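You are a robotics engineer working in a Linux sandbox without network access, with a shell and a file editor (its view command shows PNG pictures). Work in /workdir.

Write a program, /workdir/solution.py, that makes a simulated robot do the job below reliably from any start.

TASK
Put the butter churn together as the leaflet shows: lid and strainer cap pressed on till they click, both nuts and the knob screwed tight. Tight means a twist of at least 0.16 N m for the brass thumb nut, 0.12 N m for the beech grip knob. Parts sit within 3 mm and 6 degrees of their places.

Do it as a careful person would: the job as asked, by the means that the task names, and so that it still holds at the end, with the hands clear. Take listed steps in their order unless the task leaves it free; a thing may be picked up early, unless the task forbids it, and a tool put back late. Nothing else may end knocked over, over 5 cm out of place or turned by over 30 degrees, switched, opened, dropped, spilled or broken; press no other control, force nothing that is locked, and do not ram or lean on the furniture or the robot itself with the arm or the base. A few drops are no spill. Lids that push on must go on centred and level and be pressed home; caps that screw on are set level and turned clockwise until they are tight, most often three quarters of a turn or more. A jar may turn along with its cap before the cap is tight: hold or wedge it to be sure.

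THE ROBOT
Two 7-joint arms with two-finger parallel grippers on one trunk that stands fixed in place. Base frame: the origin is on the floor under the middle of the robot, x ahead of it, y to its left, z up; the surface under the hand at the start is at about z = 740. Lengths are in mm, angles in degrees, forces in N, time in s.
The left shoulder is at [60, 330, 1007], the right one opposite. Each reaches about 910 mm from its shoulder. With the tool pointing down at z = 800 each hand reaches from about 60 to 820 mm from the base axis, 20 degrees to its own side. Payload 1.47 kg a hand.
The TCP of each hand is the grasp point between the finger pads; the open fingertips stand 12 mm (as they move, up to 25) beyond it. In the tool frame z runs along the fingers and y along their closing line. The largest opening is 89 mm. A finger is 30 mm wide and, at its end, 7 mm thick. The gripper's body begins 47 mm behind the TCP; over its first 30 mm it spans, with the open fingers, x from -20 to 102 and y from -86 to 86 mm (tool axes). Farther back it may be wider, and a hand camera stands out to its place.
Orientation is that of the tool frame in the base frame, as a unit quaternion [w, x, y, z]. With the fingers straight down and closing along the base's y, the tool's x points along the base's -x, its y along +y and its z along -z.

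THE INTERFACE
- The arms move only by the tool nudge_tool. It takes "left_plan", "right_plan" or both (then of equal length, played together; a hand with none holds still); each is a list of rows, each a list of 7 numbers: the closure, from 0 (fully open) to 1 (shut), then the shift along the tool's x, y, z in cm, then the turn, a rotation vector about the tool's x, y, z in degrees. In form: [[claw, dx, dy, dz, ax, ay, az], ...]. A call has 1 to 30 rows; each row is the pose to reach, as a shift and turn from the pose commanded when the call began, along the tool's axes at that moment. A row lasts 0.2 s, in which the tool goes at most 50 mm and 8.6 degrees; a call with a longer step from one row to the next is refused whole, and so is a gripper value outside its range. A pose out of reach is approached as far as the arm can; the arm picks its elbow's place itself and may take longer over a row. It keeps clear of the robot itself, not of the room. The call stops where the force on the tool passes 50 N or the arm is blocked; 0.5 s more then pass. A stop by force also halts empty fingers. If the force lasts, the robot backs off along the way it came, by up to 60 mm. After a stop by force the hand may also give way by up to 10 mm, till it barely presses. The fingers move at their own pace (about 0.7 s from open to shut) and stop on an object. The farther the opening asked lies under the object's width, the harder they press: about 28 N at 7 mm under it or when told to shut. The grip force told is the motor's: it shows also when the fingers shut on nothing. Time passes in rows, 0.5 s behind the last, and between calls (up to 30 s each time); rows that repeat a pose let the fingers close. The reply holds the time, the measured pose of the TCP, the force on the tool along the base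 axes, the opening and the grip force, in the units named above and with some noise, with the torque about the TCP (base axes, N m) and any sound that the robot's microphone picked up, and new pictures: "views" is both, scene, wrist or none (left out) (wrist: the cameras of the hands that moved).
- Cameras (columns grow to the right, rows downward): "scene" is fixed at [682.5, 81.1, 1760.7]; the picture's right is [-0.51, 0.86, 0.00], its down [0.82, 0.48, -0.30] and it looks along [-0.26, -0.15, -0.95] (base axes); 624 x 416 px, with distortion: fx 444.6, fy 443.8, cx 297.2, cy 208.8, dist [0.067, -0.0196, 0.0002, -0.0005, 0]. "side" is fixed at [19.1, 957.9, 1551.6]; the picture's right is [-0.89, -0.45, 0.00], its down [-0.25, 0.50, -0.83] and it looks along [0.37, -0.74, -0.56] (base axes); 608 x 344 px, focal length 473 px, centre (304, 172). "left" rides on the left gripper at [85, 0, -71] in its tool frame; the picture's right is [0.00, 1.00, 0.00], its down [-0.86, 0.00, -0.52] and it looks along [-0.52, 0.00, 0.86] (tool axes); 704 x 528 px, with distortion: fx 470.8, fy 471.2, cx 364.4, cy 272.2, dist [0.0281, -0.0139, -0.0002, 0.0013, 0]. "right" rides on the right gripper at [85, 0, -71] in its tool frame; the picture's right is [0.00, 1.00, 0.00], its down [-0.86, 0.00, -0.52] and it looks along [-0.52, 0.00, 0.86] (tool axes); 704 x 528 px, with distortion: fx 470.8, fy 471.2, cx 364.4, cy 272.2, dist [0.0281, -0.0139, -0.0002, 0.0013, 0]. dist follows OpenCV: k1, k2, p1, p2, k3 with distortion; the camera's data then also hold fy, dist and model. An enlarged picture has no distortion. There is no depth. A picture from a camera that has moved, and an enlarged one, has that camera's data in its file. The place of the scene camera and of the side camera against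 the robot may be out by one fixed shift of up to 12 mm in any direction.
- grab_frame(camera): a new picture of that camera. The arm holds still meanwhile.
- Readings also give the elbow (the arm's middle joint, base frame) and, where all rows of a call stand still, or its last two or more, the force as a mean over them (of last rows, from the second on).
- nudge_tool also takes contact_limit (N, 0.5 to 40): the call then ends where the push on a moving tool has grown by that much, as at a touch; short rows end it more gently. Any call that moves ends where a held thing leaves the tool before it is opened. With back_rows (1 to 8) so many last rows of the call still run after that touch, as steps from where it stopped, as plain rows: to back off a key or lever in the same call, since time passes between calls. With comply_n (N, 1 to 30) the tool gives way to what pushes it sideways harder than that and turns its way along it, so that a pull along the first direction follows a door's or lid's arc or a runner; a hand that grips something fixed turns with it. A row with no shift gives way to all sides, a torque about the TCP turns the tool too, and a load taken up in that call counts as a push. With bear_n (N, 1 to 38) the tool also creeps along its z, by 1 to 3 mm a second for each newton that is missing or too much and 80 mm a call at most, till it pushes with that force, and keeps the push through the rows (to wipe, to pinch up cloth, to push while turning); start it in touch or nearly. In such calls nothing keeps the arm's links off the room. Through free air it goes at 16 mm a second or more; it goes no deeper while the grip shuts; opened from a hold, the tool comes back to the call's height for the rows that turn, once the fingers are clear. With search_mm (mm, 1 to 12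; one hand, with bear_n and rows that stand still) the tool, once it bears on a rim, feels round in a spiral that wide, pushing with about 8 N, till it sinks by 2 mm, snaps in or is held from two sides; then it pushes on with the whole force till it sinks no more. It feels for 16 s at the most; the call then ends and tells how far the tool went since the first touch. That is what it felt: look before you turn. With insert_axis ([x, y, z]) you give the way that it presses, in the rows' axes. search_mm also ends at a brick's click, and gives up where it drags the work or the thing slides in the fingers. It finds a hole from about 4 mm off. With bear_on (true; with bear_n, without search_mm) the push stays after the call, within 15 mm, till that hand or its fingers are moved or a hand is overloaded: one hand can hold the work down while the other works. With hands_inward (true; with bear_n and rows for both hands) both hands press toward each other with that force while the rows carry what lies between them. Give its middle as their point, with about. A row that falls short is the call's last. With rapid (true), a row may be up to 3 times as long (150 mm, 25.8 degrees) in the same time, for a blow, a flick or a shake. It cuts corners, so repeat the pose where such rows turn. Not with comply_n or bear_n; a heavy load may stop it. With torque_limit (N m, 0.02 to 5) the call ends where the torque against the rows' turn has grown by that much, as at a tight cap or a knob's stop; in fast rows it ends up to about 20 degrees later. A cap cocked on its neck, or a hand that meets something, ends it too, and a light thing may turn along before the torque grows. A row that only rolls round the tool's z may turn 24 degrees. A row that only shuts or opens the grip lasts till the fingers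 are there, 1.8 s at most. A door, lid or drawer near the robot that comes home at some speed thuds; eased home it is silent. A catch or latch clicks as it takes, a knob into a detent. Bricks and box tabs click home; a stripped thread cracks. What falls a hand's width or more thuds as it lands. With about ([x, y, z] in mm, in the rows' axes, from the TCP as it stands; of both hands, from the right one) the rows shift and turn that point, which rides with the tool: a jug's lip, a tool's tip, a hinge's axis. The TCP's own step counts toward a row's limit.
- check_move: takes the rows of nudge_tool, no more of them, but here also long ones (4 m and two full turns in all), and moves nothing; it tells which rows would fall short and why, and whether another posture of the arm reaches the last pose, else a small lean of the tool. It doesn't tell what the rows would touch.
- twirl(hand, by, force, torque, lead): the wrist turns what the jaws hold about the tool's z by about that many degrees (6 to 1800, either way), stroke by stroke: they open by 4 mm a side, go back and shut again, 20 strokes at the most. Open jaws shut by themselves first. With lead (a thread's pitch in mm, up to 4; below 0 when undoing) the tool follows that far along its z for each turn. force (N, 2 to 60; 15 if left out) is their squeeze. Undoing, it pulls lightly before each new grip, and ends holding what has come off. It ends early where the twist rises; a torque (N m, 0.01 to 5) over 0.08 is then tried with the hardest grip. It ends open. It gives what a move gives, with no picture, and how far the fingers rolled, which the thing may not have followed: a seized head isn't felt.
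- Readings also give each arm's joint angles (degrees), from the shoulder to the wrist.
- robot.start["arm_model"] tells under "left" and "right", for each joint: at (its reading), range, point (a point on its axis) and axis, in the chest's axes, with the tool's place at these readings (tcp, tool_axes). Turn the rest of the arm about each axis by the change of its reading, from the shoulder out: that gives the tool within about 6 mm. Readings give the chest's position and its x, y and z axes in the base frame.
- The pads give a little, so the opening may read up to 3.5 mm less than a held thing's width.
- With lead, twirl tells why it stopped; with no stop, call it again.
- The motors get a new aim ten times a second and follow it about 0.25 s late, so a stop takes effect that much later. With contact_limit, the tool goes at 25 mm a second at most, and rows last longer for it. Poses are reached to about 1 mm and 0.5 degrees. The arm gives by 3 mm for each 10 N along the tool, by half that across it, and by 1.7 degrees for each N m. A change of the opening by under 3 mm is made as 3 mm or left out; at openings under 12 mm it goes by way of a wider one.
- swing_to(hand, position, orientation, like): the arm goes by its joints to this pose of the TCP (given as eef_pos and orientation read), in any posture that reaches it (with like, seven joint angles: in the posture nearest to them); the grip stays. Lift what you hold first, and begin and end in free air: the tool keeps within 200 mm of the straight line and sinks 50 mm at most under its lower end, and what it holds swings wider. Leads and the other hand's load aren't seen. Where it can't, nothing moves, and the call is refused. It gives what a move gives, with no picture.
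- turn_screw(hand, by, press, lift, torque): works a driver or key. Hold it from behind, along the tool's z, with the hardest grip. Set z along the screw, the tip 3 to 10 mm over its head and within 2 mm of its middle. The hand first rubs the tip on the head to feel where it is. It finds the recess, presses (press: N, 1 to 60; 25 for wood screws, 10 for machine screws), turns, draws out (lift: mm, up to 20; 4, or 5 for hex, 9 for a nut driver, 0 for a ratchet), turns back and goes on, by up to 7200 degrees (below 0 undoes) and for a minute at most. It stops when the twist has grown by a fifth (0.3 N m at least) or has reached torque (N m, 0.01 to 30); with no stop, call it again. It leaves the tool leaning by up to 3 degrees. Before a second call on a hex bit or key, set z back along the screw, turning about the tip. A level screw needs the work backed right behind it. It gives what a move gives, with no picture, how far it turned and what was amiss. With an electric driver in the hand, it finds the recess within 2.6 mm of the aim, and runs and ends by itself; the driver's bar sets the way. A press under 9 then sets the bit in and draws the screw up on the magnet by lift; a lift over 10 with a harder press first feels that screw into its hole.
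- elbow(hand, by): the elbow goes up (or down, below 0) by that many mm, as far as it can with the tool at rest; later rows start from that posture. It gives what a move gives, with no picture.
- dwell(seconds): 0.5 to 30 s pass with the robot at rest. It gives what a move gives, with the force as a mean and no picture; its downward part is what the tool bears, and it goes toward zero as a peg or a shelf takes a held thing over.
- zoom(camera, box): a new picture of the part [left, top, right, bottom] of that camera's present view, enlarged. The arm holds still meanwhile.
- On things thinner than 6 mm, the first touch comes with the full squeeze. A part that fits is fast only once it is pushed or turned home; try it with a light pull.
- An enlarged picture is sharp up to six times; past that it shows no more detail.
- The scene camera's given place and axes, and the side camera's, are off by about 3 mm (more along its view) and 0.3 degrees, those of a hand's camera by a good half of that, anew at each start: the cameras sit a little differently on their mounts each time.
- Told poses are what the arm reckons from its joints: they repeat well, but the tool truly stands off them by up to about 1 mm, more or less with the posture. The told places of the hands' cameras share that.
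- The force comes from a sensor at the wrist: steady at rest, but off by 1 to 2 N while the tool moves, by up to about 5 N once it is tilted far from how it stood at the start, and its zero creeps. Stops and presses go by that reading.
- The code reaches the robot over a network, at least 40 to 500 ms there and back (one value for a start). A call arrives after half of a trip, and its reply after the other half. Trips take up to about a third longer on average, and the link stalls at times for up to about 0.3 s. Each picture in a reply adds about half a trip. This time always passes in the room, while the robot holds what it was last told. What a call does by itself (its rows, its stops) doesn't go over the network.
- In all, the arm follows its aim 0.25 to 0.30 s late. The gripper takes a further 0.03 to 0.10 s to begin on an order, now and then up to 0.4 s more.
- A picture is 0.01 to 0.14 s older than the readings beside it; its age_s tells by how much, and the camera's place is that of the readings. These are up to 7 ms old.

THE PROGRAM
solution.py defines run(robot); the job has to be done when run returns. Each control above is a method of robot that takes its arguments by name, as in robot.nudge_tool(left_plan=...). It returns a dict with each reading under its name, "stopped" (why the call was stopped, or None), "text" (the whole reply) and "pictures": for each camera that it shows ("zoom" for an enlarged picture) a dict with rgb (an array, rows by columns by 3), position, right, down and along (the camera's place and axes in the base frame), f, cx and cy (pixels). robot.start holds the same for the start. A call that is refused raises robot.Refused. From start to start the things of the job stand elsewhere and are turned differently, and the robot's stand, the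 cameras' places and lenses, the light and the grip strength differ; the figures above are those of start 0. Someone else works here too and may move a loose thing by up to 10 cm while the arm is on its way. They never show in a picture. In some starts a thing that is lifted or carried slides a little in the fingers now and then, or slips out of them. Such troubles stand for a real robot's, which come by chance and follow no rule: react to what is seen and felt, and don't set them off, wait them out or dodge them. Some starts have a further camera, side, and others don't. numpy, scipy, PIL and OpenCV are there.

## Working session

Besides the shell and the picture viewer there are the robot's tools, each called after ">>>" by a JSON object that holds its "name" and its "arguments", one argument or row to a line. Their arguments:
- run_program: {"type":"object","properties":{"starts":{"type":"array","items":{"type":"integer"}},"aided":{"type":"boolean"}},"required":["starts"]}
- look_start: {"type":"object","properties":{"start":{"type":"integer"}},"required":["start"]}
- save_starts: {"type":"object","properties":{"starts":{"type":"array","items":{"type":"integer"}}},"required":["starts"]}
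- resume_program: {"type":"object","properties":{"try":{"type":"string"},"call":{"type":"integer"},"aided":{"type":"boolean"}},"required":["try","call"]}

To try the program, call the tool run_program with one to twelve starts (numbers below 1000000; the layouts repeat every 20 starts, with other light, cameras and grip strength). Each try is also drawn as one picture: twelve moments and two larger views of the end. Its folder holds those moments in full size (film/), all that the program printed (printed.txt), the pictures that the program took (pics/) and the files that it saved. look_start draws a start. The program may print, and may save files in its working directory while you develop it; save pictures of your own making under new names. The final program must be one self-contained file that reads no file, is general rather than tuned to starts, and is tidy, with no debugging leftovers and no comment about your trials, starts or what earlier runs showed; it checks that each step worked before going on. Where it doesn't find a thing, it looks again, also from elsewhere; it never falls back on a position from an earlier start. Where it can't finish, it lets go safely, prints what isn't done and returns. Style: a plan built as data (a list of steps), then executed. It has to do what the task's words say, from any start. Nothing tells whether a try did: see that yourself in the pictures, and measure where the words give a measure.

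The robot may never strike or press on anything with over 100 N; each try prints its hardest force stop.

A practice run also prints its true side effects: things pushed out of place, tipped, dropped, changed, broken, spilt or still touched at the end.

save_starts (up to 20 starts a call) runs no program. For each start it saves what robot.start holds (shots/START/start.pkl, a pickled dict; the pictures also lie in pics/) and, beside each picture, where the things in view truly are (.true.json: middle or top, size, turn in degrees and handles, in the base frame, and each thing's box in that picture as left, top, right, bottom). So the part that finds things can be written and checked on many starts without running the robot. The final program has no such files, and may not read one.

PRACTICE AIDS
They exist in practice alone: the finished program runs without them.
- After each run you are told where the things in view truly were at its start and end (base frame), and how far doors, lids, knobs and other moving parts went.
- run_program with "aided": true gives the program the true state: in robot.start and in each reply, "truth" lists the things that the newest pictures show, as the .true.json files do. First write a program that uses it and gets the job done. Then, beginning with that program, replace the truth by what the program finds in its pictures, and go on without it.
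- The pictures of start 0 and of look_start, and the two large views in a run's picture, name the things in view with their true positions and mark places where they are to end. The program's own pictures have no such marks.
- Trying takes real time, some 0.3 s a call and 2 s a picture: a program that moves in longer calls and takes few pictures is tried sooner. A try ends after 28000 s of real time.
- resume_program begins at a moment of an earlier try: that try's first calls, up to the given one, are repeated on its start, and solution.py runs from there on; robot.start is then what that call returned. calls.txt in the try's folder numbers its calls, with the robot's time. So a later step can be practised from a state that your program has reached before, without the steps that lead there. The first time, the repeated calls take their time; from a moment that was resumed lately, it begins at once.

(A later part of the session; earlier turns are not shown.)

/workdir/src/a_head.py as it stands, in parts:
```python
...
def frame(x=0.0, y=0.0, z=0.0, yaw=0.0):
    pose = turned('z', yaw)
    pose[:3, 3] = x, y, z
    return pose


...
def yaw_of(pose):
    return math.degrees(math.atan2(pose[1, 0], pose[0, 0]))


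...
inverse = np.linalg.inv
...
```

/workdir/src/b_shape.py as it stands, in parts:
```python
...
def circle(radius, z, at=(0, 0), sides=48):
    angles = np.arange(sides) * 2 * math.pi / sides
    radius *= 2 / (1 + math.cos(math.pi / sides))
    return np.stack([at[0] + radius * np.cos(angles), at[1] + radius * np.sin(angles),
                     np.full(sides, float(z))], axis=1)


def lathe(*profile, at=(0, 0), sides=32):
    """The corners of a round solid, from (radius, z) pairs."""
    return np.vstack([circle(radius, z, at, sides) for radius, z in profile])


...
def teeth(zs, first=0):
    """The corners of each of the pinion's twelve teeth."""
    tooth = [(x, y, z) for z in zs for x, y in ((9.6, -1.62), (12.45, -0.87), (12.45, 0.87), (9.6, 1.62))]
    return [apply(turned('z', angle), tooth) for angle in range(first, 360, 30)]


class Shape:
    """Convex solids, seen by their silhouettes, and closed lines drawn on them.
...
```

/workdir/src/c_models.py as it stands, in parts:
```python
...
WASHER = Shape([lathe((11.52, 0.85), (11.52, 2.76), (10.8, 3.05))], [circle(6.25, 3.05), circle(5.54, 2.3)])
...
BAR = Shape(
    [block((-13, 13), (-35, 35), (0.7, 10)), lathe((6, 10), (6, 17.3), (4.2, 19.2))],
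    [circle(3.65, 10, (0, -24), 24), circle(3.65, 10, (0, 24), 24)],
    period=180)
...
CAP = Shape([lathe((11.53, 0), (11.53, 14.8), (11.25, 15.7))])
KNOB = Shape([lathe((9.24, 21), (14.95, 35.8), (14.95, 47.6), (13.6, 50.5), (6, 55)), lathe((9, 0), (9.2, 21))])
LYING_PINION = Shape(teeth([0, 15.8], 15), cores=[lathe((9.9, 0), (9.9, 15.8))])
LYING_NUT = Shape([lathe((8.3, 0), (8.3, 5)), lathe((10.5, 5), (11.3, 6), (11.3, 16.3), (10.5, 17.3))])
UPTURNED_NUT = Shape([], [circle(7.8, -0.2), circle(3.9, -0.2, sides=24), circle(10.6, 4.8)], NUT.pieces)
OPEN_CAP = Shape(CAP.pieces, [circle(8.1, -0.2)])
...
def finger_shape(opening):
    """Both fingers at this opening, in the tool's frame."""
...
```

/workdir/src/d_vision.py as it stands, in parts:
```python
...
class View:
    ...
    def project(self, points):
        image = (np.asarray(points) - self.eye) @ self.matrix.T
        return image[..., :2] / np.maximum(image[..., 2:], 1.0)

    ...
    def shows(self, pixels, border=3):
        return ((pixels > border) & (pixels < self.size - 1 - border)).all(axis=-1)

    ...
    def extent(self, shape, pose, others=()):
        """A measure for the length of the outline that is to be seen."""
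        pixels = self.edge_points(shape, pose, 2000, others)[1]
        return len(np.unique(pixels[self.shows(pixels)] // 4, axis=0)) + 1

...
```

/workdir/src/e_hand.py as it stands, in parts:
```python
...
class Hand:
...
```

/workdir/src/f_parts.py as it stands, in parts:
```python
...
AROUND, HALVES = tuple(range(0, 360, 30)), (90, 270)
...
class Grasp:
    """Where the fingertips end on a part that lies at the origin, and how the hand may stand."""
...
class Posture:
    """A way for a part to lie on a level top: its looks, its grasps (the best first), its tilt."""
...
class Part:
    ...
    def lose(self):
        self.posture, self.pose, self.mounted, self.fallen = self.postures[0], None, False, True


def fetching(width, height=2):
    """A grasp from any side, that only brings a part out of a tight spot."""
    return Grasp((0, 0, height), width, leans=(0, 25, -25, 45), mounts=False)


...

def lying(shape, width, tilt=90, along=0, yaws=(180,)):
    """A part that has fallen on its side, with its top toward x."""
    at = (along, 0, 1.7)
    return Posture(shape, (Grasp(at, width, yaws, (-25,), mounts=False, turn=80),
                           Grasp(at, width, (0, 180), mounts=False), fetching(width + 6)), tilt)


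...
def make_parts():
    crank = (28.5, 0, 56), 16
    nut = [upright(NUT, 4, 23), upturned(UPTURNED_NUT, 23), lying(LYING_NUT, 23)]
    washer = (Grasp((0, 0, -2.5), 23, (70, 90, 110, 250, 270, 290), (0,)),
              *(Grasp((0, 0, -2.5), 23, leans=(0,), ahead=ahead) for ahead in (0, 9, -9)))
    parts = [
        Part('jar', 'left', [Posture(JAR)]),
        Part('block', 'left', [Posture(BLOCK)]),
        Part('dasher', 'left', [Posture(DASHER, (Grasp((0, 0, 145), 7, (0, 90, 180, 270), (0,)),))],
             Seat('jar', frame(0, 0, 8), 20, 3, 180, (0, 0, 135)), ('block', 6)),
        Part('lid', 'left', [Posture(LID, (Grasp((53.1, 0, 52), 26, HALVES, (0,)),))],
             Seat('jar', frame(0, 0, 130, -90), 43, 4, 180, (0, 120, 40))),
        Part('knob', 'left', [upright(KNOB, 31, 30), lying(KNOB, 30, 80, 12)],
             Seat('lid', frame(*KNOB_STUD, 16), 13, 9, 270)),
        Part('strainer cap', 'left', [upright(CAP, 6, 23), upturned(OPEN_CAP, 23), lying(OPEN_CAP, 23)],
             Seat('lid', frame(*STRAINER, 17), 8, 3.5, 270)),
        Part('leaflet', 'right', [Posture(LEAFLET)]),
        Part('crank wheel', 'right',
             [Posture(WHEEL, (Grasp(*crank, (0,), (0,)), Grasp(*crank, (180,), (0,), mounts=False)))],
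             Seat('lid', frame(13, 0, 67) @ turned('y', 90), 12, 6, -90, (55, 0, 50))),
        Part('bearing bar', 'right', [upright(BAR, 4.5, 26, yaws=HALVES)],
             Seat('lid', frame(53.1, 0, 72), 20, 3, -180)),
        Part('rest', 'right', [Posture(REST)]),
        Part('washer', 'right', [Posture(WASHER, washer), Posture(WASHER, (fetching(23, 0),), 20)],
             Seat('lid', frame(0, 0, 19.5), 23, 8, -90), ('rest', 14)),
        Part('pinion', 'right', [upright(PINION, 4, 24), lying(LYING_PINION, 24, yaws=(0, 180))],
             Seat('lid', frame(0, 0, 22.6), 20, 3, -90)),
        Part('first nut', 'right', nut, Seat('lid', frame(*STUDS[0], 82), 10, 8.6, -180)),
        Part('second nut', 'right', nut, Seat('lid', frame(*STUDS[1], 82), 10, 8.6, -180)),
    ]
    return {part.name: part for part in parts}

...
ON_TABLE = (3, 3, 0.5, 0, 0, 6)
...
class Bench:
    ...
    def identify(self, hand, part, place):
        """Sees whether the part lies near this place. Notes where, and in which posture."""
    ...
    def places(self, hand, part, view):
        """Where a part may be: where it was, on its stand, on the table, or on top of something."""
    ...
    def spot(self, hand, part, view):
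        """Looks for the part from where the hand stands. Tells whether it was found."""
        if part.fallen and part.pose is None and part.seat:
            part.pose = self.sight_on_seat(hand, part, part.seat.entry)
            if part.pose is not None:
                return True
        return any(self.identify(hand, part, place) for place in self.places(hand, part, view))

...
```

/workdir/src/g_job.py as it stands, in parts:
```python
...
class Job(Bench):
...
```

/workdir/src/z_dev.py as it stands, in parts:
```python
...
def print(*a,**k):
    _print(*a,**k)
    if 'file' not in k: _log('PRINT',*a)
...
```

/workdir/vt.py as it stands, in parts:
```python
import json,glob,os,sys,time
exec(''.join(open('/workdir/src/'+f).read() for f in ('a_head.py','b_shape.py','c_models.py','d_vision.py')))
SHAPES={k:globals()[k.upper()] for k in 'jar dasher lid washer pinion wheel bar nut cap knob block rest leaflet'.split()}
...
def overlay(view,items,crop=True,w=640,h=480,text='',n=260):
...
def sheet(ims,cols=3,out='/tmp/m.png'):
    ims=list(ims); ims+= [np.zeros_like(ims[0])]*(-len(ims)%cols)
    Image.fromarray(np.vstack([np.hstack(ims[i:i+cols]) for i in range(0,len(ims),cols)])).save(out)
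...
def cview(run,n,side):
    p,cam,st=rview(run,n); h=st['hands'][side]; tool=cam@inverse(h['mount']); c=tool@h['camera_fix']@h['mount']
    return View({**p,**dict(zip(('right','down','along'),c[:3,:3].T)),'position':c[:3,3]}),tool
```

```bash
cd /workdir && cat > ed.py <<'E'
def sub(f,*pairs):
    s=open('/workdir/src/'+f).read()
    for a,b in zip(pairs[::2],pairs[1::2]):
        assert s.count(a)==1,(f,a,s.count(a))
        s=s.replace(a,b)
    open('/workdir/src/'+f,'w').write(s)
def between(f,a,b,new):
    s=open('/workdir/src/'+f).read(); i=s.index(a); j=s.index(b,i)
    open('/workdir/src/'+f,'w').write(s[:i]+new+s[j:])
E
python3 - <<'E'
from ed import *
between('f_parts.py','def fetching(','def lying(','''def fetching(width):
    """A grasp from any side, that only brings a part out of a tight spot."""
    return Grasp((0, 0, 2), width, leans=(0, 25, -25, 45), mounts=False)


def upright(shape, height, width, yaws=AROUND):
    """Close to other things a small part is taken with the pads' edges, or from the side."""
    grasps = [Grasp((0, 0, height), width, yaws, ahead=ahead) for ahead in (0, 8, -8)]
    return Posture(shape, (*grasps, Grasp((0, 0, height), width, yaws, (45,), mounts=False)))


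def flat(shape, width, tilt=0, *first):
    """A thin part is taken with the fingertips on the table; if tilted, it leans on something."""
    grasps = [Grasp((0, 0, -2.5), width, AROUND, (0,), ahead, mounts=not tilt) for ahead in (0, 9, -9)]
    return Posture(shape, (*first, *grasps), tilt)


''')
between('f_parts.py',"    washer = (Grasp(","    parts = [","""    along_ridge = Grasp((0, 0, -2.5), 23, (70, 90, 110, 250, 270, 290), (0,))
""")
sub('f_parts.py',"[Posture(WASHER, washer), Posture(WASHER, (fetching(23, 0),), 20)]","[flat(WASHER, 23, 0, along_ridge), flat(WASHER, 23, 20)]",
"upright(BAR, 4.5, 26, yaws=HALVES)","upright(BAR, 4.5, 26, HALVES)")
E
cat > /tmp/t2.py <<'E'
exec(open('vt.py').read())
exec(''.join(open('src/'+f).read() for f in ('e_hand.py','f_parts.py','g_job.py')))
class H:
    load=None
    def __init__(s,tool,side): s.tool,s.side=tool,side; s.outward=1 if side=='left' else -1; s.easy_yaw=160.*s.outward
    def in_the_way(s): return [(finger_shape(40),s.tool)]
    reaches=Hand.reaches
def bench(run,n):
    b=Job.__new__(Job); b.parts=make_parts(); b.hands={}
    fs=[f for f in sorted(glob.glob(f'runs/{run}/state_*.pkl')) if int(f[-8:-4])<=n]
    st=pickle.load(open(fs[-1],'rb'))
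    for k,(pose,m,c,*x) in st['parts'].items(): b.parts[k].pose,b.parts[k].mounted=pose,m
    return b
def overviews(run,n,side,k=3):
    return [int(l.split()[0]) for l in open(f'runs/{run}/calls.txt') if l.split()[0].isdigit() and int(l.split()[0])>n+1 and 'grab_frame' in l][:k]
if __name__=='__main__':
  for run,n,name,xy in [('041_start1',119,'washer',(537,-300)),('041_start6',123,'washer',(731,-263)),('041_start4',123,'washer',(586,-174)),('041_start5',119,'washer',(505,-71)),('041_start0',616,'pinion',(356,-202)),
     ('041_start0',890,'first nut',(562,-67)),('041_start2',1319,'second nut',(570,-300)),('041_start4',347,'first nut',(340,-27)),('041_start6',1098,'first nut',(394,-172)),('041_start6',1740,'strainer cap',(511,485)),('041_start6',2163,'knob',(578,196))]:
    b=bench(run,n); part=b.parts[name]; part.lose(); out=[]
    for c in overviews(run,n,part.side):
        v,tool=cview(run,c,part.side); h=H(tool,part.side); t=time.time()
        pl=list(b.places(h,part,v)); d=[round(math.dist(p[:2,3],xy)) for p in pl]
        out.append((c,bool(v.shows(v.project(np.array([*xy,745.])),10)),next((i for i,x in enumerate(d) if x<12),None),round(time.time()-t,1)))
    print(run,name,out)
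E
python3 /tmp/t2.py
```

```text
041_start1 washer [(129, True, 1, 6.6), (148, True, 1, 5.2), (163, True, 1, 6.6)]
041_start6 washer [(132, True, None, 6.2), (149, False, None, 4.8), (159, True, 1, 3.2)]
041_start4 washer [(132, True, 1, 6.2), (151, True, 1, 5.4), (164, True, 1, 6.1)]
041_start5 washer [(127, True, 1, 6.5), (145, True, 1, 6.6), (156, True, 1, 6.8)]
041_start0 pinion [(624, True, 0, 8.2), (652, True, 0, 6.9), (668, True, 0, 8.1)]
041_start0 first nut [(899, True, 0, 8.2), (932, True, 1, 7.0), (948, False, None, 4.5)]
041_start2 second nut [(1328, True, 0, 7.7), (1375, True, 0, 5.6), (1400, True, 0, 7.0)]
041_start4 first nut [(357, True, 0, 7.5), (395, True, None, 7.1), (416, True, None, 7.3)]
041_start6 first nut [(1109, True, 0, 7.5), (1160, True, 0, 5.8), (1191, False, None, 4.2)]
041_start6 strainer cap [(1749, True, 0, 8.2), (1779, True, 0, 8.4), (1808, True, 0, 9.4)]
041_start6 knob [(2169, True, 0, 5.0), (2193, True, 0, 4.8), (2219, True, 0, 4.9)]
```

```bash
cd /workdir && ./lr 041_start6 1740 2163 | grep -E "found strainer" | cut -c1-110 | head -12; ./lr 041_start6 1098 1320 | grep -E "found first" | cut -c1-110 | head; ./lr 041_start6 123 278 | grep -E "found washer" | cut -c1-110 | head -2;  ./lr 041_start0 890 1255 | grep -E "found first" | cut -c1-110 | head -2
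```

```text
1771 2070 found strainer cap 0.76 0.51 0.77 [517.9 494. 751.7 -125.5 90. ] TRUE [511. 485. 738. 5. 97.]
1800 2103 found strainer cap 0.75 0.51 0.76 [517.9 494.5 751.7 -125.6 90. ] TRUE [511. 485. 738. 5. 97.]
1830 2135 found strainer cap 0.76 0.51 0.77 [518. 494. 751.7 -125.6 90. ] TRUE [511. 485. 738. 5. 97.]
1860 2168 found strainer cap 0.75 0.51 0.75 [518.1 494.1 751.7 -125.4 90. ] TRUE [511. 485. 738. 5. 97.]
1897 2219 found strainer cap 0.77 0.51 0.77 [515.5 490.4 740.3 -1.] TRUE [511. 485. 738. 5. 97.]
1900 2246 found strainer cap 0.29 0.22 0.53 [506.6 476.6 751.5 50.4 90. ] TRUE [511. 485. 738. 5. 97.]
1905 2257 found strainer cap 0.42 0.29 0.71 [505.6 476.3 751.7 53.9 90. ] TRUE [511. 485. 738. 5. 97.]
1949 2300 found strainer cap 0.96 0.61 0.44 [484.8 373.2 740.4 0.3] TRUE [481. 371. 740. 157.]
1952 2325 found strainer cap 0.68 0.46 0.34 [482.2 370.3 740.3 0.6] TRUE [481. 371. 740. 157.]
2001 2379 found strainer cap 0.96 0.60 0.45 [483.6 383.2 740.4 1.1] TRUE [481. 381. 740. 156.]
2004 2404 found strainer cap 0.69 0.47 0.33 [481. 380.3 740.4 -0.] TRUE [481. 381. 740. 156.]
2054 2458 found strainer cap 0.95 0.60 0.45 [483.9 383.3 740.5 1.4] TRUE [481. 381. 740. 156.]
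1156 1435 found first nut 0.28 0.28 0.63 [390.8 -164.4 751.3 -64.7 90. ] TRUE [394. -172. 740. 27. 90.]
1201 1510 found first nut 0.29 0.24 0.59 [390.9 -164.4 750.9 -64.3 90. ] TRUE [394. -172. 740. 27. 90.]
1255 1551 found first nut 0.69 0.36 0.35 [406.6 -179.4 740. -0.] TRUE [406. -180. 740. -1.]
1282 1600 found first nut 0.76 0.23 0.39 [406.8 -179.5 739.6 0.5] TRUE [406. -180. 740. -1.]
 163 244 found washer 0.54 [733.6 -263.7 740. -0.7] TRUE [731. -263. 740. -81. 18.]
 195 275 found washer 0.55 [733.6 -264. 740. -0.6] TRUE [731. -263. 740. -81. 18.]
 928 1092 found first nut 0.36 0.32 0.58 [562.4 -57.2 751.3 -92.8 90. ] TRUE [562. -67. 738. -5. 90.]
 999 1176 found first nut 0.37 0.32 0.57 [562.7 -57.3 751.2 -93.1 90. ] TRUE [562. -67. 738. -5. 90.]
```

```bash
cd /workdir && cat > /tmp/t3.py <<'E'
__name__='x'; exec(open('/tmp/t2.py').read())
ims=[]
C=[('041_start6',2188,'knob',(578,197)),('041_start0',648,'pinion',(356,-202)),('041_start0',656,'pinion',(356,-202)),('041_start2',1392,'second nut',(317,227)),('041_start2',1417,'second nut',(733,216)),('041_start1',154,'washer',(387,145)),
('041_start1',143,'washer',(540,-300)),('041_start6',163,'washer',(733,-263)),('041_start4',159,'washer',(587,-174)),('041_start2',156,'washer',(656,-232)),('041_start4',374,'first nut',(341,-27)),('041_start4',377,'first nut',(341,-27)),('041_start4',413,'first nut',(397,-29)),('041_start6',1201,'first nut',(394,-172)),('041_start6',1255,'first nut',(406,-180)),
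('041_start6',1771,'strainer cap',(512,486)),('041_start6',1900,'strainer cap',(511,485)),('041_start6',1905,'strainer cap',(511,485)),('041_start6',1949,'strainer cap',(483,372)),('041_start6',1952,'strainer cap',(483,372))]
_r=recognise
def recognise(*a):
    f=_r(*a); sc.append(max([x[1] for x in f],default=0)); return f
for run,n,name,xy in C:
    b=bench(run,n); part=b.parts[name]; part.lose(); v,tool=cview(run,n,part.side); h=H(tool,part.side); h.close_up=lambda *a:v; sc=[]
    ok=b.identify(h,part,frame(*xy,740)); txt=f"{n} {name} {part.posture.tilt if ok else None} "+' '.join('%.2f'%x for x in sc)
    ims.append(overlay(v,[(part.shape,part.pose if ok else frame(*xy,740))],w=320,h=240,text=txt,n=110))
sheet(ims,5)
E
python3 /tmp/t3.py
```

```text
(no output)
```

View /tmp/m.png

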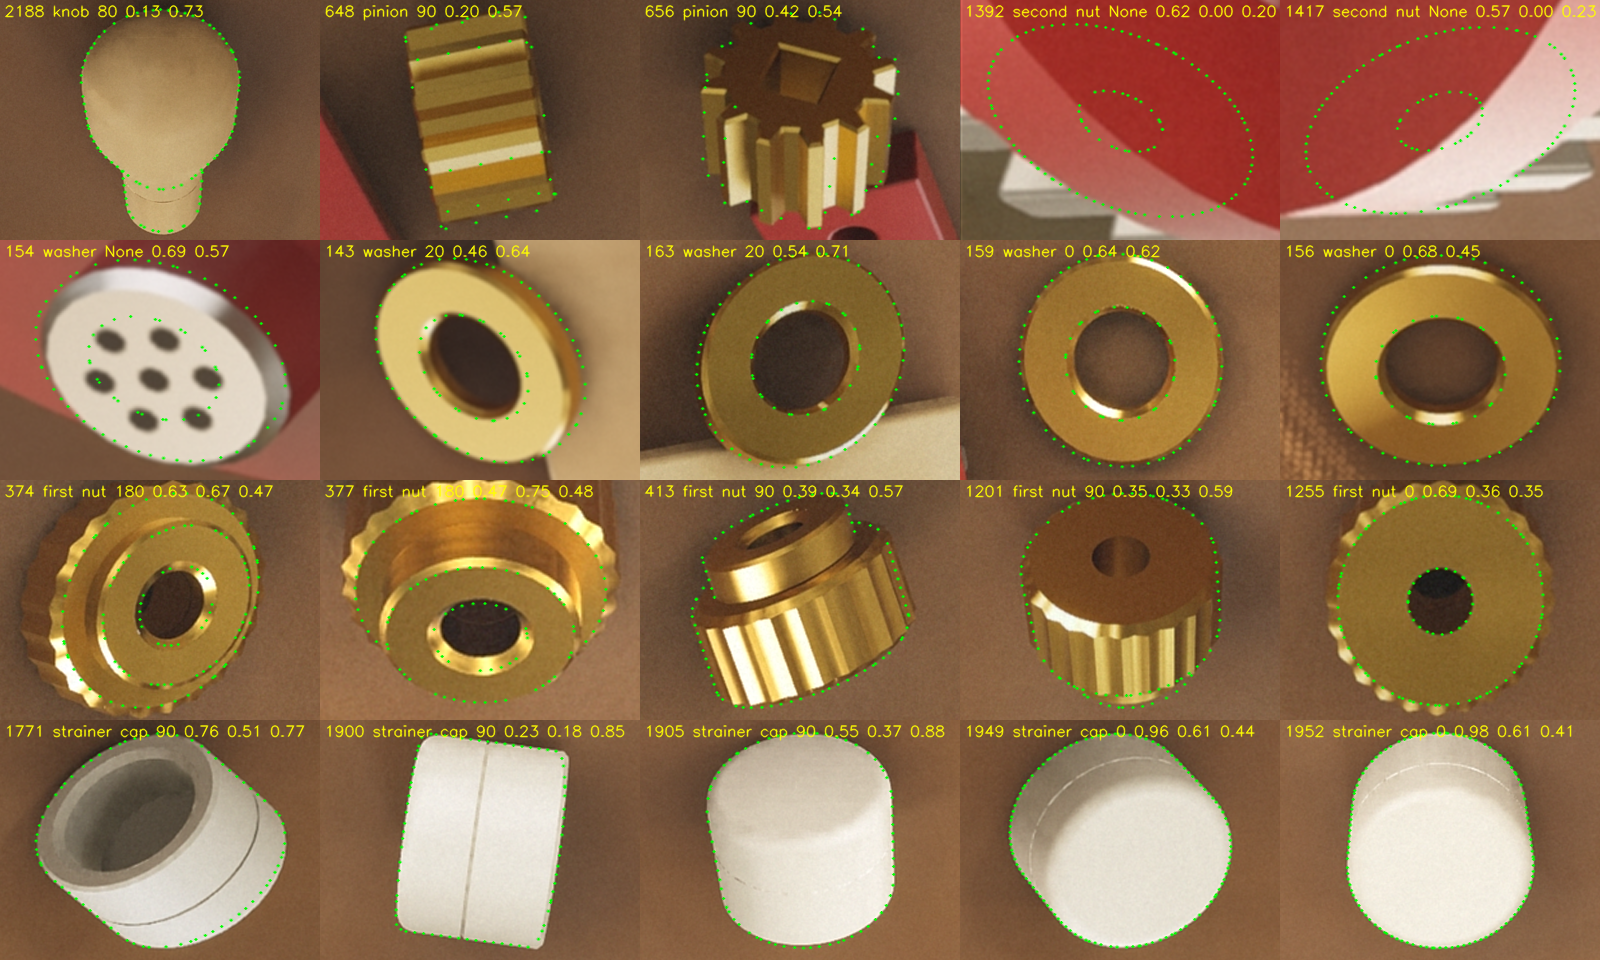

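```bash
cd /workdir && cat > /tmp/t4.py <<'E'
__name__='x'; exec(open('/tmp/t2.py').read())
def tst(po,cases):
    out=[]
    for run,n,side,xy in cases:
        v,tool=cview(run,n,side); f=recognise(po.shape,[v],frame(*xy,740)@po.pose,(10,10,0),180,ON_TABLE,[(finger_shape(60),tool)])
        p,s=max(f,key=lambda x:(x[1]-.4)*v.extent(po.shape,x[0])); out.append('%.2f/%d'%(s,yaw_of(p@inverse(po.pose))))
    return ' '.join(out)
pin=[('041_start0',648,'right',(356,-202)),('041_start0',656,'right',(356,-202)),('041_start0',690,'right',(356,-202)),('037_start6',211,'left',(432,9)),('037_start6',236,'right',(432,9))]
for first in (0,8,15,22):
    print('pinion',first,tst(Posture(Shape(teeth([0,15.8],first),cores=[lathe((9.9,0),(9.9,15.8))]),(),90),pin))
print('pinion lathe',tst(Posture(Shape([lathe((12.2,0),(12.2,15.8))]),(),90),pin))
cap=[('041_start6',n,'left',(511,485)) for n in (1771,1800,1900,1905)]
for t in (90,93,97):
    for r in (8.1,8.5): print('cap',t,r,tst(Posture(Shape(CAP.pieces,[circle(r,-0.2)]),(),t),cap))
nut=[('041_start4',413,'right',(397,-29)),('041_start6',1201,'right',(394,-172)),('041_start6',1156,'right',(394,-172)),('041_start0',928,'right',(562,-67))]
for r in (11.3,11.0,10.7):
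  for lines in ([],[circle(3.32,17.3,sides=24),circle(4.2,-0.2,sides=24)]):
    print('nut',r,len(lines),tst(Posture(Shape([lathe((7.8,0),(8.3,.5),(8.3,5)),lathe((10.5,5),(r,6),(r,16.3),(10.5,17.2))],lines),(),90),nut))
E
python3 /tmp/t4.py
```

```text
pinion 0 0.60/-79 0.39/-70 0.39/-70 0.60/-129 0.46/51
pinion 8 0.56/-79 0.62/103 0.62/103 0.70/-128 0.72/-129
pinion 15 0.57/100 0.54/-84 0.54/-84 0.64/50 0.47/-131
pinion 22 0.55/100 0.63/-77 0.63/-76 0.70/51 0.71/50
pinion lathe 0.65/-79 0.46/101 0.44/-78 0.67/-129 0.57/-128
cap 90 8.1 0.77/-125 0.65/54 0.85/50 0.88/53
cap 90 8.5 0.77/-125 0.76/-125 0.85/50 0.88/53
cap 93 8.1 0.70/54 0.70/54 0.64/51 0.94/54
cap 93 8.5 0.63/54 0.63/54 0.66/52 0.94/54
cap 97 8.1 0.81/54 0.82/54 0.67/54 0.97/54
cap 97 8.5 0.79/54 0.79/54 0.67/54 0.97/54
nut 11.3 0 0.68/29 0.66/-64 0.67/-64 0.64/-93
nut 11.3 2 0.68/29 0.67/-61 0.64/-64 0.62/-93
nut 11.0 0 0.66/31 0.60/-58 0.66/-63 0.58/-93
nut 11.0 2 0.67/31 0.59/-63 0.64/-63 0.57/-94
nut 10.7 0 0.68/29 0.56/-69 0.60/-63 0.58/-94
nut 10.7 2 0.68/29 0.59/-63 0.57/-64 0.56/-94
```

```bash
cd /workdir && python3 - <<'E'
from ed import *
sub('c_models.py',"teeth([0, 15.8], 15)","teeth([0, 15.8], 8)","LYING_NUT = Shape([lathe((8.3, 0), (8.3, 5)), lathe((10.5, 5), (11.3, 6), (11.3, 16.3), (10.5, 17.3))])",
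"LYING_NUT = Shape([lathe((7.8, 0), (8.3, 0.5), (8.3, 5)), lathe((10.5, 5), (11.3, 6), (11.3, 16.3), (10.5, 17.2))])")
sub('f_parts.py',"lying(OPEN_CAP, 23)","lying(OPEN_CAP, 23, 97)")
E
cp /tmp/exp21.py /tmp/t2.py /workdir/; ./build.sh dev
```

```text
(no output)
```

>>> {"name": "run_program", "arguments": {
  "starts": [114,115,116,117,118,119,128,129,130,131,132,133],
  "aided": true
}}

```text
start 114: the simulator could not run this start; take another

start 115: the program ran to its end; ended at 1346 s after 538 calls; force stops 0; side effects: none; picture: runs/042_start115/film.png
truly, at the start (base frame, mm): glass churn jar middle [483.0, 38.0, 811.0], turned -60.0 degrees; beech dasher middle [380.0, 205.0, 828.0], turned -46.0 degrees; brass washer middle [513.0, -335.0, 755.0], turned -72.0 degrees; brass pinion middle [468.0, -94.0, 748.0], turned -85.0 degrees; crank wheel middle [565.0, -119.0, 795.0], turned -82.0 degrees; red bearing bar middle [374.0, -104.0, 749.0], turned -27.0 degrees; red churn lid middle [615.0, 227.0, 786.0], turned -103.0 degrees; brass thumb nut middle [646.0, -205.0, 748.0], turned -100.0 degrees; brass thumb nut middle [563.0, -263.0, 748.0], turned -87.0 degrees; white strainer cap middle [419.0, 294.0, 748.0], turned -125.0 degrees; beech grip knob middle [497.0, 219.0, 768.0], turned -117.0 degrees; washer rest middle [513.0, -335.0, 747.0], turned -72.0 degrees; dasher block middle [380.0, 205.0, 753.0], turned -66.0 degrees
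truly, at the end (base frame, mm): glass churn jar middle [482.0, 38.0, 811.0], turned -60.0 degrees; beech dasher middle [482.0, 38.0, 830.0], turned 2.0 degrees; brass washer middle [482.0, 38.0, 892.0], turned -89.0 degrees; brass pinion middle [483.0, 38.0, 901.0], turned 1.0 degrees; crank wheel middle [483.0, -30.0, 925.0], turned 5.0 degrees; red bearing bar middle [483.0, -15.0, 951.0], turned 91.0 degrees; red churn lid middle [483.0, 33.0, 917.0], turned -89.0 degrees; brass thumb nut middle [459.0, -16.0, 960.0], turned -165.0 degrees; brass thumb nut middle [507.0, -15.0, 960.0], turned -122.0 degrees; white strainer cap middle [447.0, 51.0, 895.0], turned -36.0 degrees; beech grip knob middle [494.0, 72.0, 914.0], turned 7.0 degrees; dasher block middle [380.0, 206.0, 753.0], turned -66.0 degrees; washer rest middle [513.0, -335.0, 747.0], turned -72.0 degrees
The churn is put together.

start 116: the simulator could not run this start; take another

start 117: the simulator could not run this start; take another

start 118: the program did not end by itself; ended at 97 s after 50 calls; force stops 0; side effects: ch dasher is still touched; picture: runs/042_start118/film.png
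truly, at the start (base frame, mm): glass churn jar middle [516.0, 3.0, 811.0], turned -110.0 degrees; beech dasher middle [376.0, 170.0, 828.0], turned -91.0 degrees; brass washer middle [673.0, -317.0, 755.0], turned -118.0 degrees; brass pinion middle [336.0, -38.0, 748.0], turned -85.0 degrees; crank wheel middle [625.0, -166.0, 795.0], turned -126.0 degrees; red bearing bar middle [348.0, -217.0, 749.0], turned -9.0 degrees; red churn lid middle [608.0, 218.0, 786.0], turned -80.0 degrees; brass thumb nut middle [452.0, -283.0, 748.0], turned -81.0 degrees; brass thumb nut middle [493.0, -268.0, 748.0], turned -95.0 degrees; white strainer cap middle [567.0, 323.0, 748.0], turned -107.0 degrees; beech grip knob middle [439.0, 378.0, 768.0], turned -80.0 degrees; dasher block middle [376.0, 170.0, 753.0], turned -111.0 degrees; washer rest middle [673.0, -317.0, 747.0], turned -118.0 degrees
truly, at the end (base frame, mm): glass churn jar middle [516.0, 3.0, 811.0], turned -110.0 degrees; beech dasher middle [515.0, 2.0, 985.0], turned -90.0 degrees; brass washer middle [673.0, -317.0, 755.0], turned -118.0 degrees; brass pinion middle [336.0, -38.0, 748.0], turned -85.0 degrees; crank wheel middle [625.0, -166.0, 795.0], turned -126.0 degrees; red bearing bar middle [348.0, -217.0, 749.0], turned -9.0 degrees; red churn lid middle [608.0, 218.0, 786.0], turned -80.0 degrees; brass thumb nut middle [452.0, -283.0, 748.0], turned -81.0 degrees; brass thumb nut middle [493.0, -268.0, 748.0], turned -95.0 degrees; white strainer cap middle [567.0, 323.0, 748.0], turned -107.0 degrees; beech grip knob middle [439.0, 378.0, 768.0], turned -80.0 degrees; dasher block middle [376.0, 170.0, 753.0], turned -111.0 degrees; leaflet middle [844.0, -41.0, 873.0], turned -93.0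 degrees; washer rest middle [673.0, -317.0, 747.0], turned -118.0 degrees

start 119: the simulator could not run this start; take another

start 128: the program ran to its end; ended at 1409 s after 645 calls; force stops 0; side effects: none; picture: runs/042_start128/film.png
truly, at the start (base frame, mm): glass churn jar middle [477.0, 34.0, 811.0], turned -81.0 degrees; beech dasher middle [430.0, 229.0, 828.0], turned -98.0 degrees; brass washer middle [639.0, -344.0, 755.0], turned -65.0 degrees; brass pinion middle [435.0, -122.0, 748.0], turned -71.0 degrees; crank wheel middle [610.0, -169.0, 795.0], turned -59.0 degrees; red bearing bar middle [514.0, -129.0, 749.0], turned -10.0 degrees; red churn lid middle [596.0, 190.0, 786.0], turned -80.0 degrees; brass thumb nut middle [508.0, -265.0, 748.0], turned -73.0 degrees; brass thumb nut middle [483.0, -354.0, 748.0], turned -121.0 degrees; white strainer cap middle [534.0, 296.0, 748.0], turned -78.0 degrees; beech grip knob middle [585.0, 322.0, 768.0], turned -99.0 degrees; dasher block middle [430.0, 229.0, 753.0], turned -118.0 degrees; washer rest middle [639.0, -344.0, 747.0], turned -65.0 degrees
truly, at the end (base frame, mm): glass churn jar middle [476.0, 35.0, 811.0], turned -81.0 degrees; beech dasher middle [476.0, 35.0, 830.0], turned -90.0 degrees; brass washer middle [477.0, 35.0, 892.0], turned -15.0 degrees; brass pinion middle [477.0, 35.0, 901.0], turned -180.0 degrees; crank wheel middle [477.0, -33.0, 925.0], turned 5.0 degrees; red bearing bar middle [477.0, -18.0, 951.0], turned 91.0 degrees; red churn lid middle [477.0, 30.0, 917.0], turned -89.0 degrees; brass thumb nut middle [501.0, -18.0, 960.0], turned -112.0 degrees; brass thumb nut middle [453.0, -19.0, 960.0], turned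 -88.0 degrees; white strainer cap middle [441.0, 48.0, 895.0], turned 14.0 degrees; beech grip knob middle [488.0, 69.0, 914.0], turned 24.0 degrees; dasher block middle [430.0, 228.0, 753.0], turned -118.0 degrees; washer rest middle [639.0, -344.0, 747.0], turned -65.0 degrees
Trouble: the washer cannot be made out in the fingers.
The churn is put together.

start 129: the program did not end by itself; ended at 126 s after 53 calls; force stops 0; side effects: ch dasher is still touched; picture: runs/042_start129/film.png
truly, at the start (base frame, mm): glass churn jar middle [478.0, 3.0, 811.0], turned -90.0 degrees; beech dasher middle [388.0, 175.0, 828.0], turned -88.0 degrees; brass washer middle [647.0, -302.0, 755.0], turned -82.0 degrees; brass pinion middle [344.0, -104.0, 748.0], turned -108.0 degrees; crank wheel middle [621.0, -122.0, 795.0], turned -80.0 degrees; red bearing bar middle [507.0, -143.0, 749.0], turned 17.0 degrees; red churn lid middle [609.0, 221.0, 786.0], turned -91.0 degrees; brass thumb nut middle [406.0, -190.0, 748.0], turned -108.0 degrees; brass thumb nut middle [536.0, -264.0, 748.0], turned -71.0 degrees; white strainer cap middle [507.0, 246.0, 748.0], turned -96.0 degrees; beech grip knob middle [586.0, 319.0, 768.0], turned -103.0 degrees; dasher block middle [388.0, 175.0, 753.0], turned -108.0 degrees; washer rest middle [647.0, -302.0, 747.0], turned -82.0 degrees; leaflet middle [826.0, 97.0, 873.0], turned -78.0 degrees
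truly, at the end (base frame, mm): glass churn jar middle [478.0, 3.0, 811.0], turned -90.0 degrees; beech dasher middle [477.0, 4.0, 985.0], turned -89.0 degrees; brass washer middle [647.0, -302.0, 755.0], turned -82.0 degrees; brass pinion middle [344.0, -104.0, 748.0], turned -108.0 degrees; crank wheel middle [621.0, -122.0, 795.0], turned -80.0 degrees; red bearing bar middle [507.0, -143.0, 749.0], turned 17.0 degrees; red churn lid middle [609.0, 221.0, 786.0], turned -91.0 degrees; brass thumb nut middle [406.0, -190.0, 748.0], turned -108.0 degrees; brass thumb nut middle [536.0, -264.0, 748.0], turned -71.0 degrees; white strainer cap middle [507.0, 246.0, 748.0], turned -96.0 degrees; beech grip knob middle [586.0, 319.0, 768.0], turned -103.0 degrees; dasher block middle [388.0, 175.0, 753.0], turned -108.0 degrees; washer rest middle [647.0, -302.0, 747.0], turned -82.0 degrees; leaflet middle [826.0, 97.0, 873.0], turned -78.0 degrees

start 130: the program ran to its end; ended at 1446 s after 632 calls; force stops 0; side effects: none; picture: runs/042_start130/film.png
truly, at the start (base frame, mm): glass churn jar middle [490.0, 26.0, 811.0], turned -88.0 degrees; beech dasher middle [376.0, 220.0, 828.0], turned -61.0 degrees; brass washer middle [622.0, -249.0, 755.0], turned -102.0 degrees; brass pinion middle [474.0, -122.0, 748.0], turned -88.0 degrees; crank wheel middle [604.0, -132.0, 795.0], turned -73.0 degrees; red bearing bar middle [384.0, -198.0, 749.0], turned -11.0 degrees; red churn lid middle [629.0, 220.0, 786.0], turned -83.0 degrees; brass thumb nut middle [510.0, -251.0, 748.0], turned -101.0 degrees; brass thumb nut middle [442.0, -341.0, 748.0], turned -75.0 degrees; white strainer cap middle [588.0, 326.0, 748.0], turned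 -93.0 degrees; beech grip knob middle [515.0, 301.0, 768.0], turned -82.0 degrees; dasher block middle [376.0, 220.0, 753.0], turned -81.0 degrees; washer rest middle [622.0, -249.0, 747.0], turned -102.0 degrees
truly, at the end (base frame, mm): glass churn jar middle [493.0, 28.0, 811.0], turned -91.0 degrees; beech dasher middle [493.0, 28.0, 830.0], turned -2.0 degrees; brass washer middle [493.0, 28.0, 892.0], turned -27.0 degrees; brass pinion middle [493.0, 28.0, 901.0], turned -2.0 degrees; crank wheel middle [491.0, -40.0, 925.0], turned 176.0 degrees; red bearing bar middle [492.0, -25.0, 951.0], turned -91.0 degrees; red churn lid middle [493.0, 23.0, 917.0], turned -91.0 degrees; brass thumb nut middle [516.0, -26.0, 960.0], turned -144.0 degrees; brass thumb nut middle [468.0, -25.0, 960.0], turned -112.0 degrees; white strainer cap middle [458.0, 42.0, 895.0], turned 54.0 degrees; beech grip knob middle [505.0, 62.0, 914.0], turned 42.0 degrees; dasher block middle [376.0, 220.0, 753.0], turned -81.0 degrees; washer rest middle [622.0, -249.0, 747.0], turned -102.0 degrees
Trouble: the washer cannot be made out in the fingers.
The churn is put together.

start 131: the program ran to its end; ended at 1315 s after 551 calls; force stops 0; side effects: none; picture: runs/042_start131/film.png
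truly, at the start (base frame, mm): glass churn jar middle [530.0, 53.0, 811.0], turned -110.0 degrees; beech dasher middle [447.0, 209.0, 828.0], turned -95.0 degrees; brass washer middle [559.0, -300.0, 755.0], turned -105.0 degrees; brass pinion middle [471.0, -61.0, 748.0], turned -67.0 degrees; crank wheel middle [655.0, -114.0, 795.0], turned -99.0 degrees; red bearing bar middle [358.0, -128.0, 749.0], turned 15.0 degrees; red churn lid middle [613.0, 224.0, 786.0], turned -93.0 degrees; brass thumb nut middle [594.0, -240.0, 748.0], turned -98.0 degrees; brass thumb nut middle [435.0, -246.0, 748.0], turned -100.0 degrees; white strainer cap middle [437.0, 299.0, 748.0], turned -89.0 degrees; beech grip knob middle [653.0, 364.0, 768.0], turned -81.0 degrees; dasher block middle [447.0, 209.0, 753.0], turned -115.0 degrees
truly, at the end (base frame, mm): glass churn jar middle [530.0, 53.0, 811.0], turned -110.0 degrees; beech dasher middle [530.0, 53.0, 830.0], turned -89.0 degrees; brass washer middle [530.0, 53.0, 892.0], turned -56.0 degrees; brass pinion middle [530.0, 53.0, 901.0], turned 1.0 degrees; crank wheel middle [533.0, -14.0, 925.0], turned -176.0 degrees; red bearing bar middle [532.0, 1.0, 951.0], turned -87.0 degrees; red churn lid middle [530.0, 48.0, 917.0], turned -87.0 degrees; brass thumb nut middle [509.0, -1.0, 960.0], turned -118.0 degrees; brass thumb nut middle [556.0, 1.0, 960.0], turned -179.0 degrees; white strainer cap middle [494.0, 66.0, 895.0], turned 124.0 degrees; beech grip knob middle [541.0, 88.0, 914.0], turned 48.0 degrees; dasher block middle [447.0, 209.0, 753.0], turned -115.0 degrees; washer rest middle [559.0, -300.0, 747.0], turned -105.0 degrees
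The churn is put together.

start 132: the program ran to its end; ended at 1375 s after 597 calls; force stops 0; side effects: none; picture: runs/042_start132/film.png
truly, at the start (base frame, mm): glass churn jar middle [492.0, -12.0, 811.0], turned -68.0 degrees; beech dasher middle [385.0, 160.0, 828.0], turned -38.0 degrees; brass washer middle [578.0, -342.0, 755.0], turned -51.0 degrees; brass pinion middle [476.0, -150.0, 748.0], turned -81.0 degrees; crank wheel middle [610.0, -186.0, 795.0], turned -82.0 degrees; red bearing bar middle [355.0, -228.0, 749.0], turned -5.0 degrees; red churn lid middle [620.0, 263.0, 786.0], turned -92.0 degrees; brass thumb nut middle [406.0, -248.0, 748.0], turned -56.0 degrees; brass thumb nut middle [498.0, -334.0, 748.0], turned -112.0 degrees; white strainer cap middle [525.0, 320.0, 748.0], turned -69.0 degrees; beech grip knob middle [424.0, 273.0, 768.0], turned -94.0 degrees; dasher block middle [385.0, 160.0, 753.0], turned -58.0 degrees; washer rest middle [578.0, -342.0, 747.0], turned -51.0 degrees
truly, at the end (base frame, mm): glass churn jar middle [495.0, -8.0, 811.0], turned -76.0 degrees; beech dasher middle [496.0, -8.0, 830.0], turned -6.0 degrees; brass washer middle [495.0, -8.0, 892.0], turned -112.0 degrees; brass pinion middle [496.0, -9.0, 901.0], turned 174.0 degrees; crank wheel middle [488.0, -76.0, 925.0], turned -1.0 degrees; red bearing bar middle [490.0, -60.0, 951.0], turned -96.0 degrees; red churn lid middle [495.0, -13.0, 917.0], turned -96.0 degrees; brass thumb nut middle [513.0, -63.0, 960.0], turned -146.0 degrees; brass thumb nut middle [466.0, -58.0, 960.0], turned -107.0 degrees; white strainer cap middle [462.0, 10.0, 895.0], turned 72.0 degrees; beech grip knob middle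 [511.0, 24.0, 914.0], turned 20.0 degrees; dasher block middle [385.0, 160.0, 753.0], turned -58.0 degrees; washer rest middle [578.0, -342.0, 747.0], turned -51.0 degrees
Trouble: the left hand has no hold of the lid.
Trouble: the left hand has no hold of the lid.
The churn is put together.

start 133: the program ran to its end; ended at 1729 s after 1141 calls; force stops 0; side effects: none; picture: runs/042_start133/film.png
truly, at the start (base frame, mm): glass churn jar middle [472.0, 1.0, 811.0], turned -102.0 degrees; beech dasher middle [432.0, 174.0, 828.0], turned -40.0 degrees; brass washer middle [568.0, -307.0, 755.0], turned -75.0 degrees; brass pinion middle [474.0, -162.0, 748.0], turned -82.0 degrees; crank wheel middle [612.0, -99.0, 795.0], turned -71.0 degrees; red bearing bar middle [393.0, -208.0, 749.0], turned 10.0 degrees; red churn lid middle [608.0, 239.0, 786.0], turned -86.0 degrees; brass thumb nut middle [660.0, -192.0, 748.0], turned -93.0 degrees; brass thumb nut middle [481.0, -208.0, 748.0], turned -59.0 degrees; white strainer cap middle [338.0, 229.0, 748.0], turned -78.0 degrees; beech grip knob middle [498.0, 351.0, 768.0], turned -92.0 degrees; dasher block middle [432.0, 174.0, 753.0], turned -60.0 degrees; washer rest middle [568.0, -307.0, 747.0], turned -75.0 degrees
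truly, at the end (base frame, mm): glass churn jar middle [473.0, 1.0, 811.0], turned -102.0 degrees; beech dasher middle [473.0, 1.0, 830.0], turned 1.0 degrees; brass washer middle [473.0, 1.0, 892.0], turned 3.0 degrees; brass pinion middle [473.0, 1.0, 901.0], turned 93.0 degrees; crank wheel middle [476.0, -68.0, 925.0], turned 4.0 degrees; red bearing bar middle [385.0, -216.0, 753.0], turned -151.0 degrees; red churn lid middle [473.0, -4.0, 917.0], turned -87.0 degrees; brass thumb nut middle [660.0, -192.0, 748.0], turned -93.0 degrees; brass thumb nut middle [481.0, -208.0, 748.0], turned -59.0 degrees; white strainer cap middle [338.0, 229.0, 748.0], turned -78.0 degrees; beech grip knob middle [498.0, 351.0, 768.0], turned -92.0 degrees; dasher block middle [431.0, 174.0, 753.0], turned -60.0 degrees; washer rest middle [568.0, -307.0, 747.0], turned -75.0 degrees
Trouble: the lid slipped out of the fingers.
Trouble: the lid slipped out of the fingers.
Trouble: the lid slipped out of the fingers.
Trouble: the lid slipped out of the fingers.
Trouble: the bearing bar slipped out of the fingers.
Trouble: the bearing bar is not found.
Trouble: the bearing bar is not found.
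Trouble: the bearing bar is not found.
Trouble: the bearing bar is not found.
Not done: put on: bearing bar.
Not done: put on: first nut.
Not done: screw tight: first nut.
Not done: put on: second nut.
Not done: screw tight: second nut.
Not done: put on: strainer cap.
Not done: press home: strainer cap.
Not done: put on: knob.
Not done: screw tight: knob.
```

```bash
cd /workdir; free -m; nproc; cat /sys/fs/cgroup/memory.max /sys/fs/cgroup/memory.events 2>/dev/null; ls runs | grep 042; for s in 118 129; do echo == $s; ls runs/042_start$s; tail -3 runs/042_start$s/printed.txt; tail -2 runs/042_start$s/calls.txt | cut -c1-150; tail -2 runs/042_start$s/log.txt | cut -c1-150; done; ps aux --sort=-rss | head -5 | cut -c1-160
```

```text
               total        used        free      shared  buff/cache   available
Mem:            3984         316        3727          13         128        3668
Swap:              0           0           0
2
042_start114
042_start115
042_start116
042_start117
042_start118
042_start119
042_start128
042_start129
042_start130
042_start131
042_start132
042_start133
== 118
calls.txt
film
film.png
log.txt
pics
printed.txt
solution.py
state_0006.pkl
state_0025.pkl
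state_0039.pkl
49 78.4 s nudge_tool
50 97.0 s nudge_tool
  43    69   choose dasher tilt 0 [18.0] [376.  170.3 916.5 178.5   0. ]
  46    74   sight dasher 0.66 [375.9 170.4 745.8  88.6   0. ] guess [376.  170.3 746.5  88.5   0. ] TRUE [376. 170. 746. -91.   0.]
== 129
calls.txt
film
film.png
log.txt
pics
printed.txt
solution.py
state_0005.pkl
state_0025.pkl
state_0039.pkl
52 124.2 s zoom
53 125.6 s zoom
  46   110   sight dasher 0.80 [388.7 174.7 746.4  92.3   0. ] guess [388.7 174.6 746.5  92.4   0. ] TRUE [388. 175. 746. -88.   0.]
  52   124   grip dasher 0.88 d [ 0.1 -0.   0.1] [0.  0.1 0. ] at [ 0.1  0.  25.3]  w 6.8 F 28.2 [478.    3.9 903.1  90.6   0.2] TRUE [477.   4. 903. 
USER       PID %CPU %MEM    VSZ   RSS TTY      STAT START   TIME COMMAND
root         1  0.6  0.3  65836 14036 ?        S<Ll 04:16   3:21 /process_api --firecracker-init --addr 0.0.0.0:2024 --max-ws-buffer-size 32768 --block-local-co
agent    16690  0.0  0.1   7112  4236 ?        R    13:04   0:00 ps aux --sort=-rss
agent      444  0.0  0.0   6140  3380 ?        Ss   04:16   0:00 bash /dev/fd/3
```

```bash
cd /workdir && ./lr 042_start133 60 300 175 | grep -E "grip|SLIP|PRINT|choose lid|found lid|free_spot|lower_onto|sight lid" | head -34
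```

```text
 62 167 choose lid tilt 0 [18.0] [610.3 190. 816.5 184.]
 67 175 sight lid 0.86 [608.7 245. 739.9 -86.4] TRUE [607.6 244.5 740. -86.]
 67 175 choose lid tilt 0 [18.0] [612. 192. 816.8 183.6]
 70 181 sight lid 0.84 [608.7 244.9 739.9 -86.4] TRUE [607.6 244.5 740. -86.]
 73 188 SLIP lid [612.2 190.9 1068.2 183.5 0.3] nudge_tool
 73 188 PRINT Trouble: the lid slipped out of the fingers.
 85 199 found lid 0.79 [611.4 265. 739.8 -90.3] TRUE [613. 266.5 740. -90.]
 85 199 choose lid tilt 0 [18.0] [611.2 211.9 816.7 179.7]
 89 215 found lid 0.82 [613.4 266.8 739.8 -90.3] TRUE [613. 266.5 740. -90.]
 89 215 choose lid tilt 0 [18.0] [613.2 213.7 816.7 179.7]
 92 221 sight lid 0.84 [613.5 266.9 739.7 -90.2] TRUE [613. 266.5 740. -90.]
 95 227 SLIP lid [613.7 212.6 1023.2 179.5 0.2] nudge_tool
 95 227 PRINT Trouble: the lid slipped out of the fingers.
 121 262 found lid 0.76 [661.1 271.2 739.9 -126.2] TRUE [660.2 271.4 740. -126.]
 121 262 choose lid tilt 0 [18.0] [629.7 228.3 816.8 143.8]
 124 270 found lid 0.84 [661.4 271. 739.8 -126.3] TRUE [660.2 271.4 740. -126.]
 124 270 choose lid tilt 0 [18.0] [629.9 228.2 816.7 143.7]
 127 276 sight lid 0.85 [661.4 271. 739.6 -126.2] TRUE [660.2 271.4 740. -126.]
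 129 280 SLIP lid [631. 228.2 846.7 143.8 0.2] nudge_tool
 129 280 PRINT Trouble: the lid slipped out of the fingers.
 155 317 found lid 0.80 [661. 265.6 739.9 -126.5] TRUE [660.2 265.4 740. -126.]
 155 317 choose lid tilt 0 [18.0] [629.4 223. 816.8 143.5]
 158 325 found lid 0.83 [661.4 265.5 739.7 -126.6] TRUE [660.2 265.4 740. -126.]
 158 325 choose lid tilt 0 [18.0] [629.7 222.8 816.6 143.4]
 161 332 sight lid 0.84 [661.3 265.5 739.6 -126.5] TRUE [660.2 265.4 740. -126.]
 164 337 SLIP lid [629.1 223.7 979.1 143. 0.2] nudge_tool
 164 337 PRINT Trouble: the lid slipped out of the fingers.
 180 353 found lid 0.81 [661. 263.7 739.8 -88.] TRUE [661.8 265.5 740. -88.]
 180 353 choose lid tilt 0 [18.0] [662.9 210.6 816.7 182.]
 184 368 found lid 0.82 [662.7 265.6 739.9 -88.] TRUE [661.8 265.5 740. -88.]
 184 368 choose lid tilt 0 [18.0] [664.6 212.5 816.8 182.]
 187 374 sight lid 0.85 [662.6 265.6 739.8 -88.] TRUE [661.8 265.5 740. -88.]
 193 385 grip lid 0.81 d [-0.2 0.1 -0.4] [-0.3 -0.1 -0. ] at [0.1 0. 25.4] w 26.0 F 24.7 [471.9 120. 953.1 -87. 0.6] TRUE [470.7 120.5 953. -87. 1. ]
 199 400 grip lid 0.78 d [-0.3 0. -0.3] [-0.1 -0. -0.1] at [0.1 0. 25.4] w 26.0 F 24.7 [473.5 2.4 871.4 -87.4 0.2] TRUE [472.7 2.5 871. -87.]
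```

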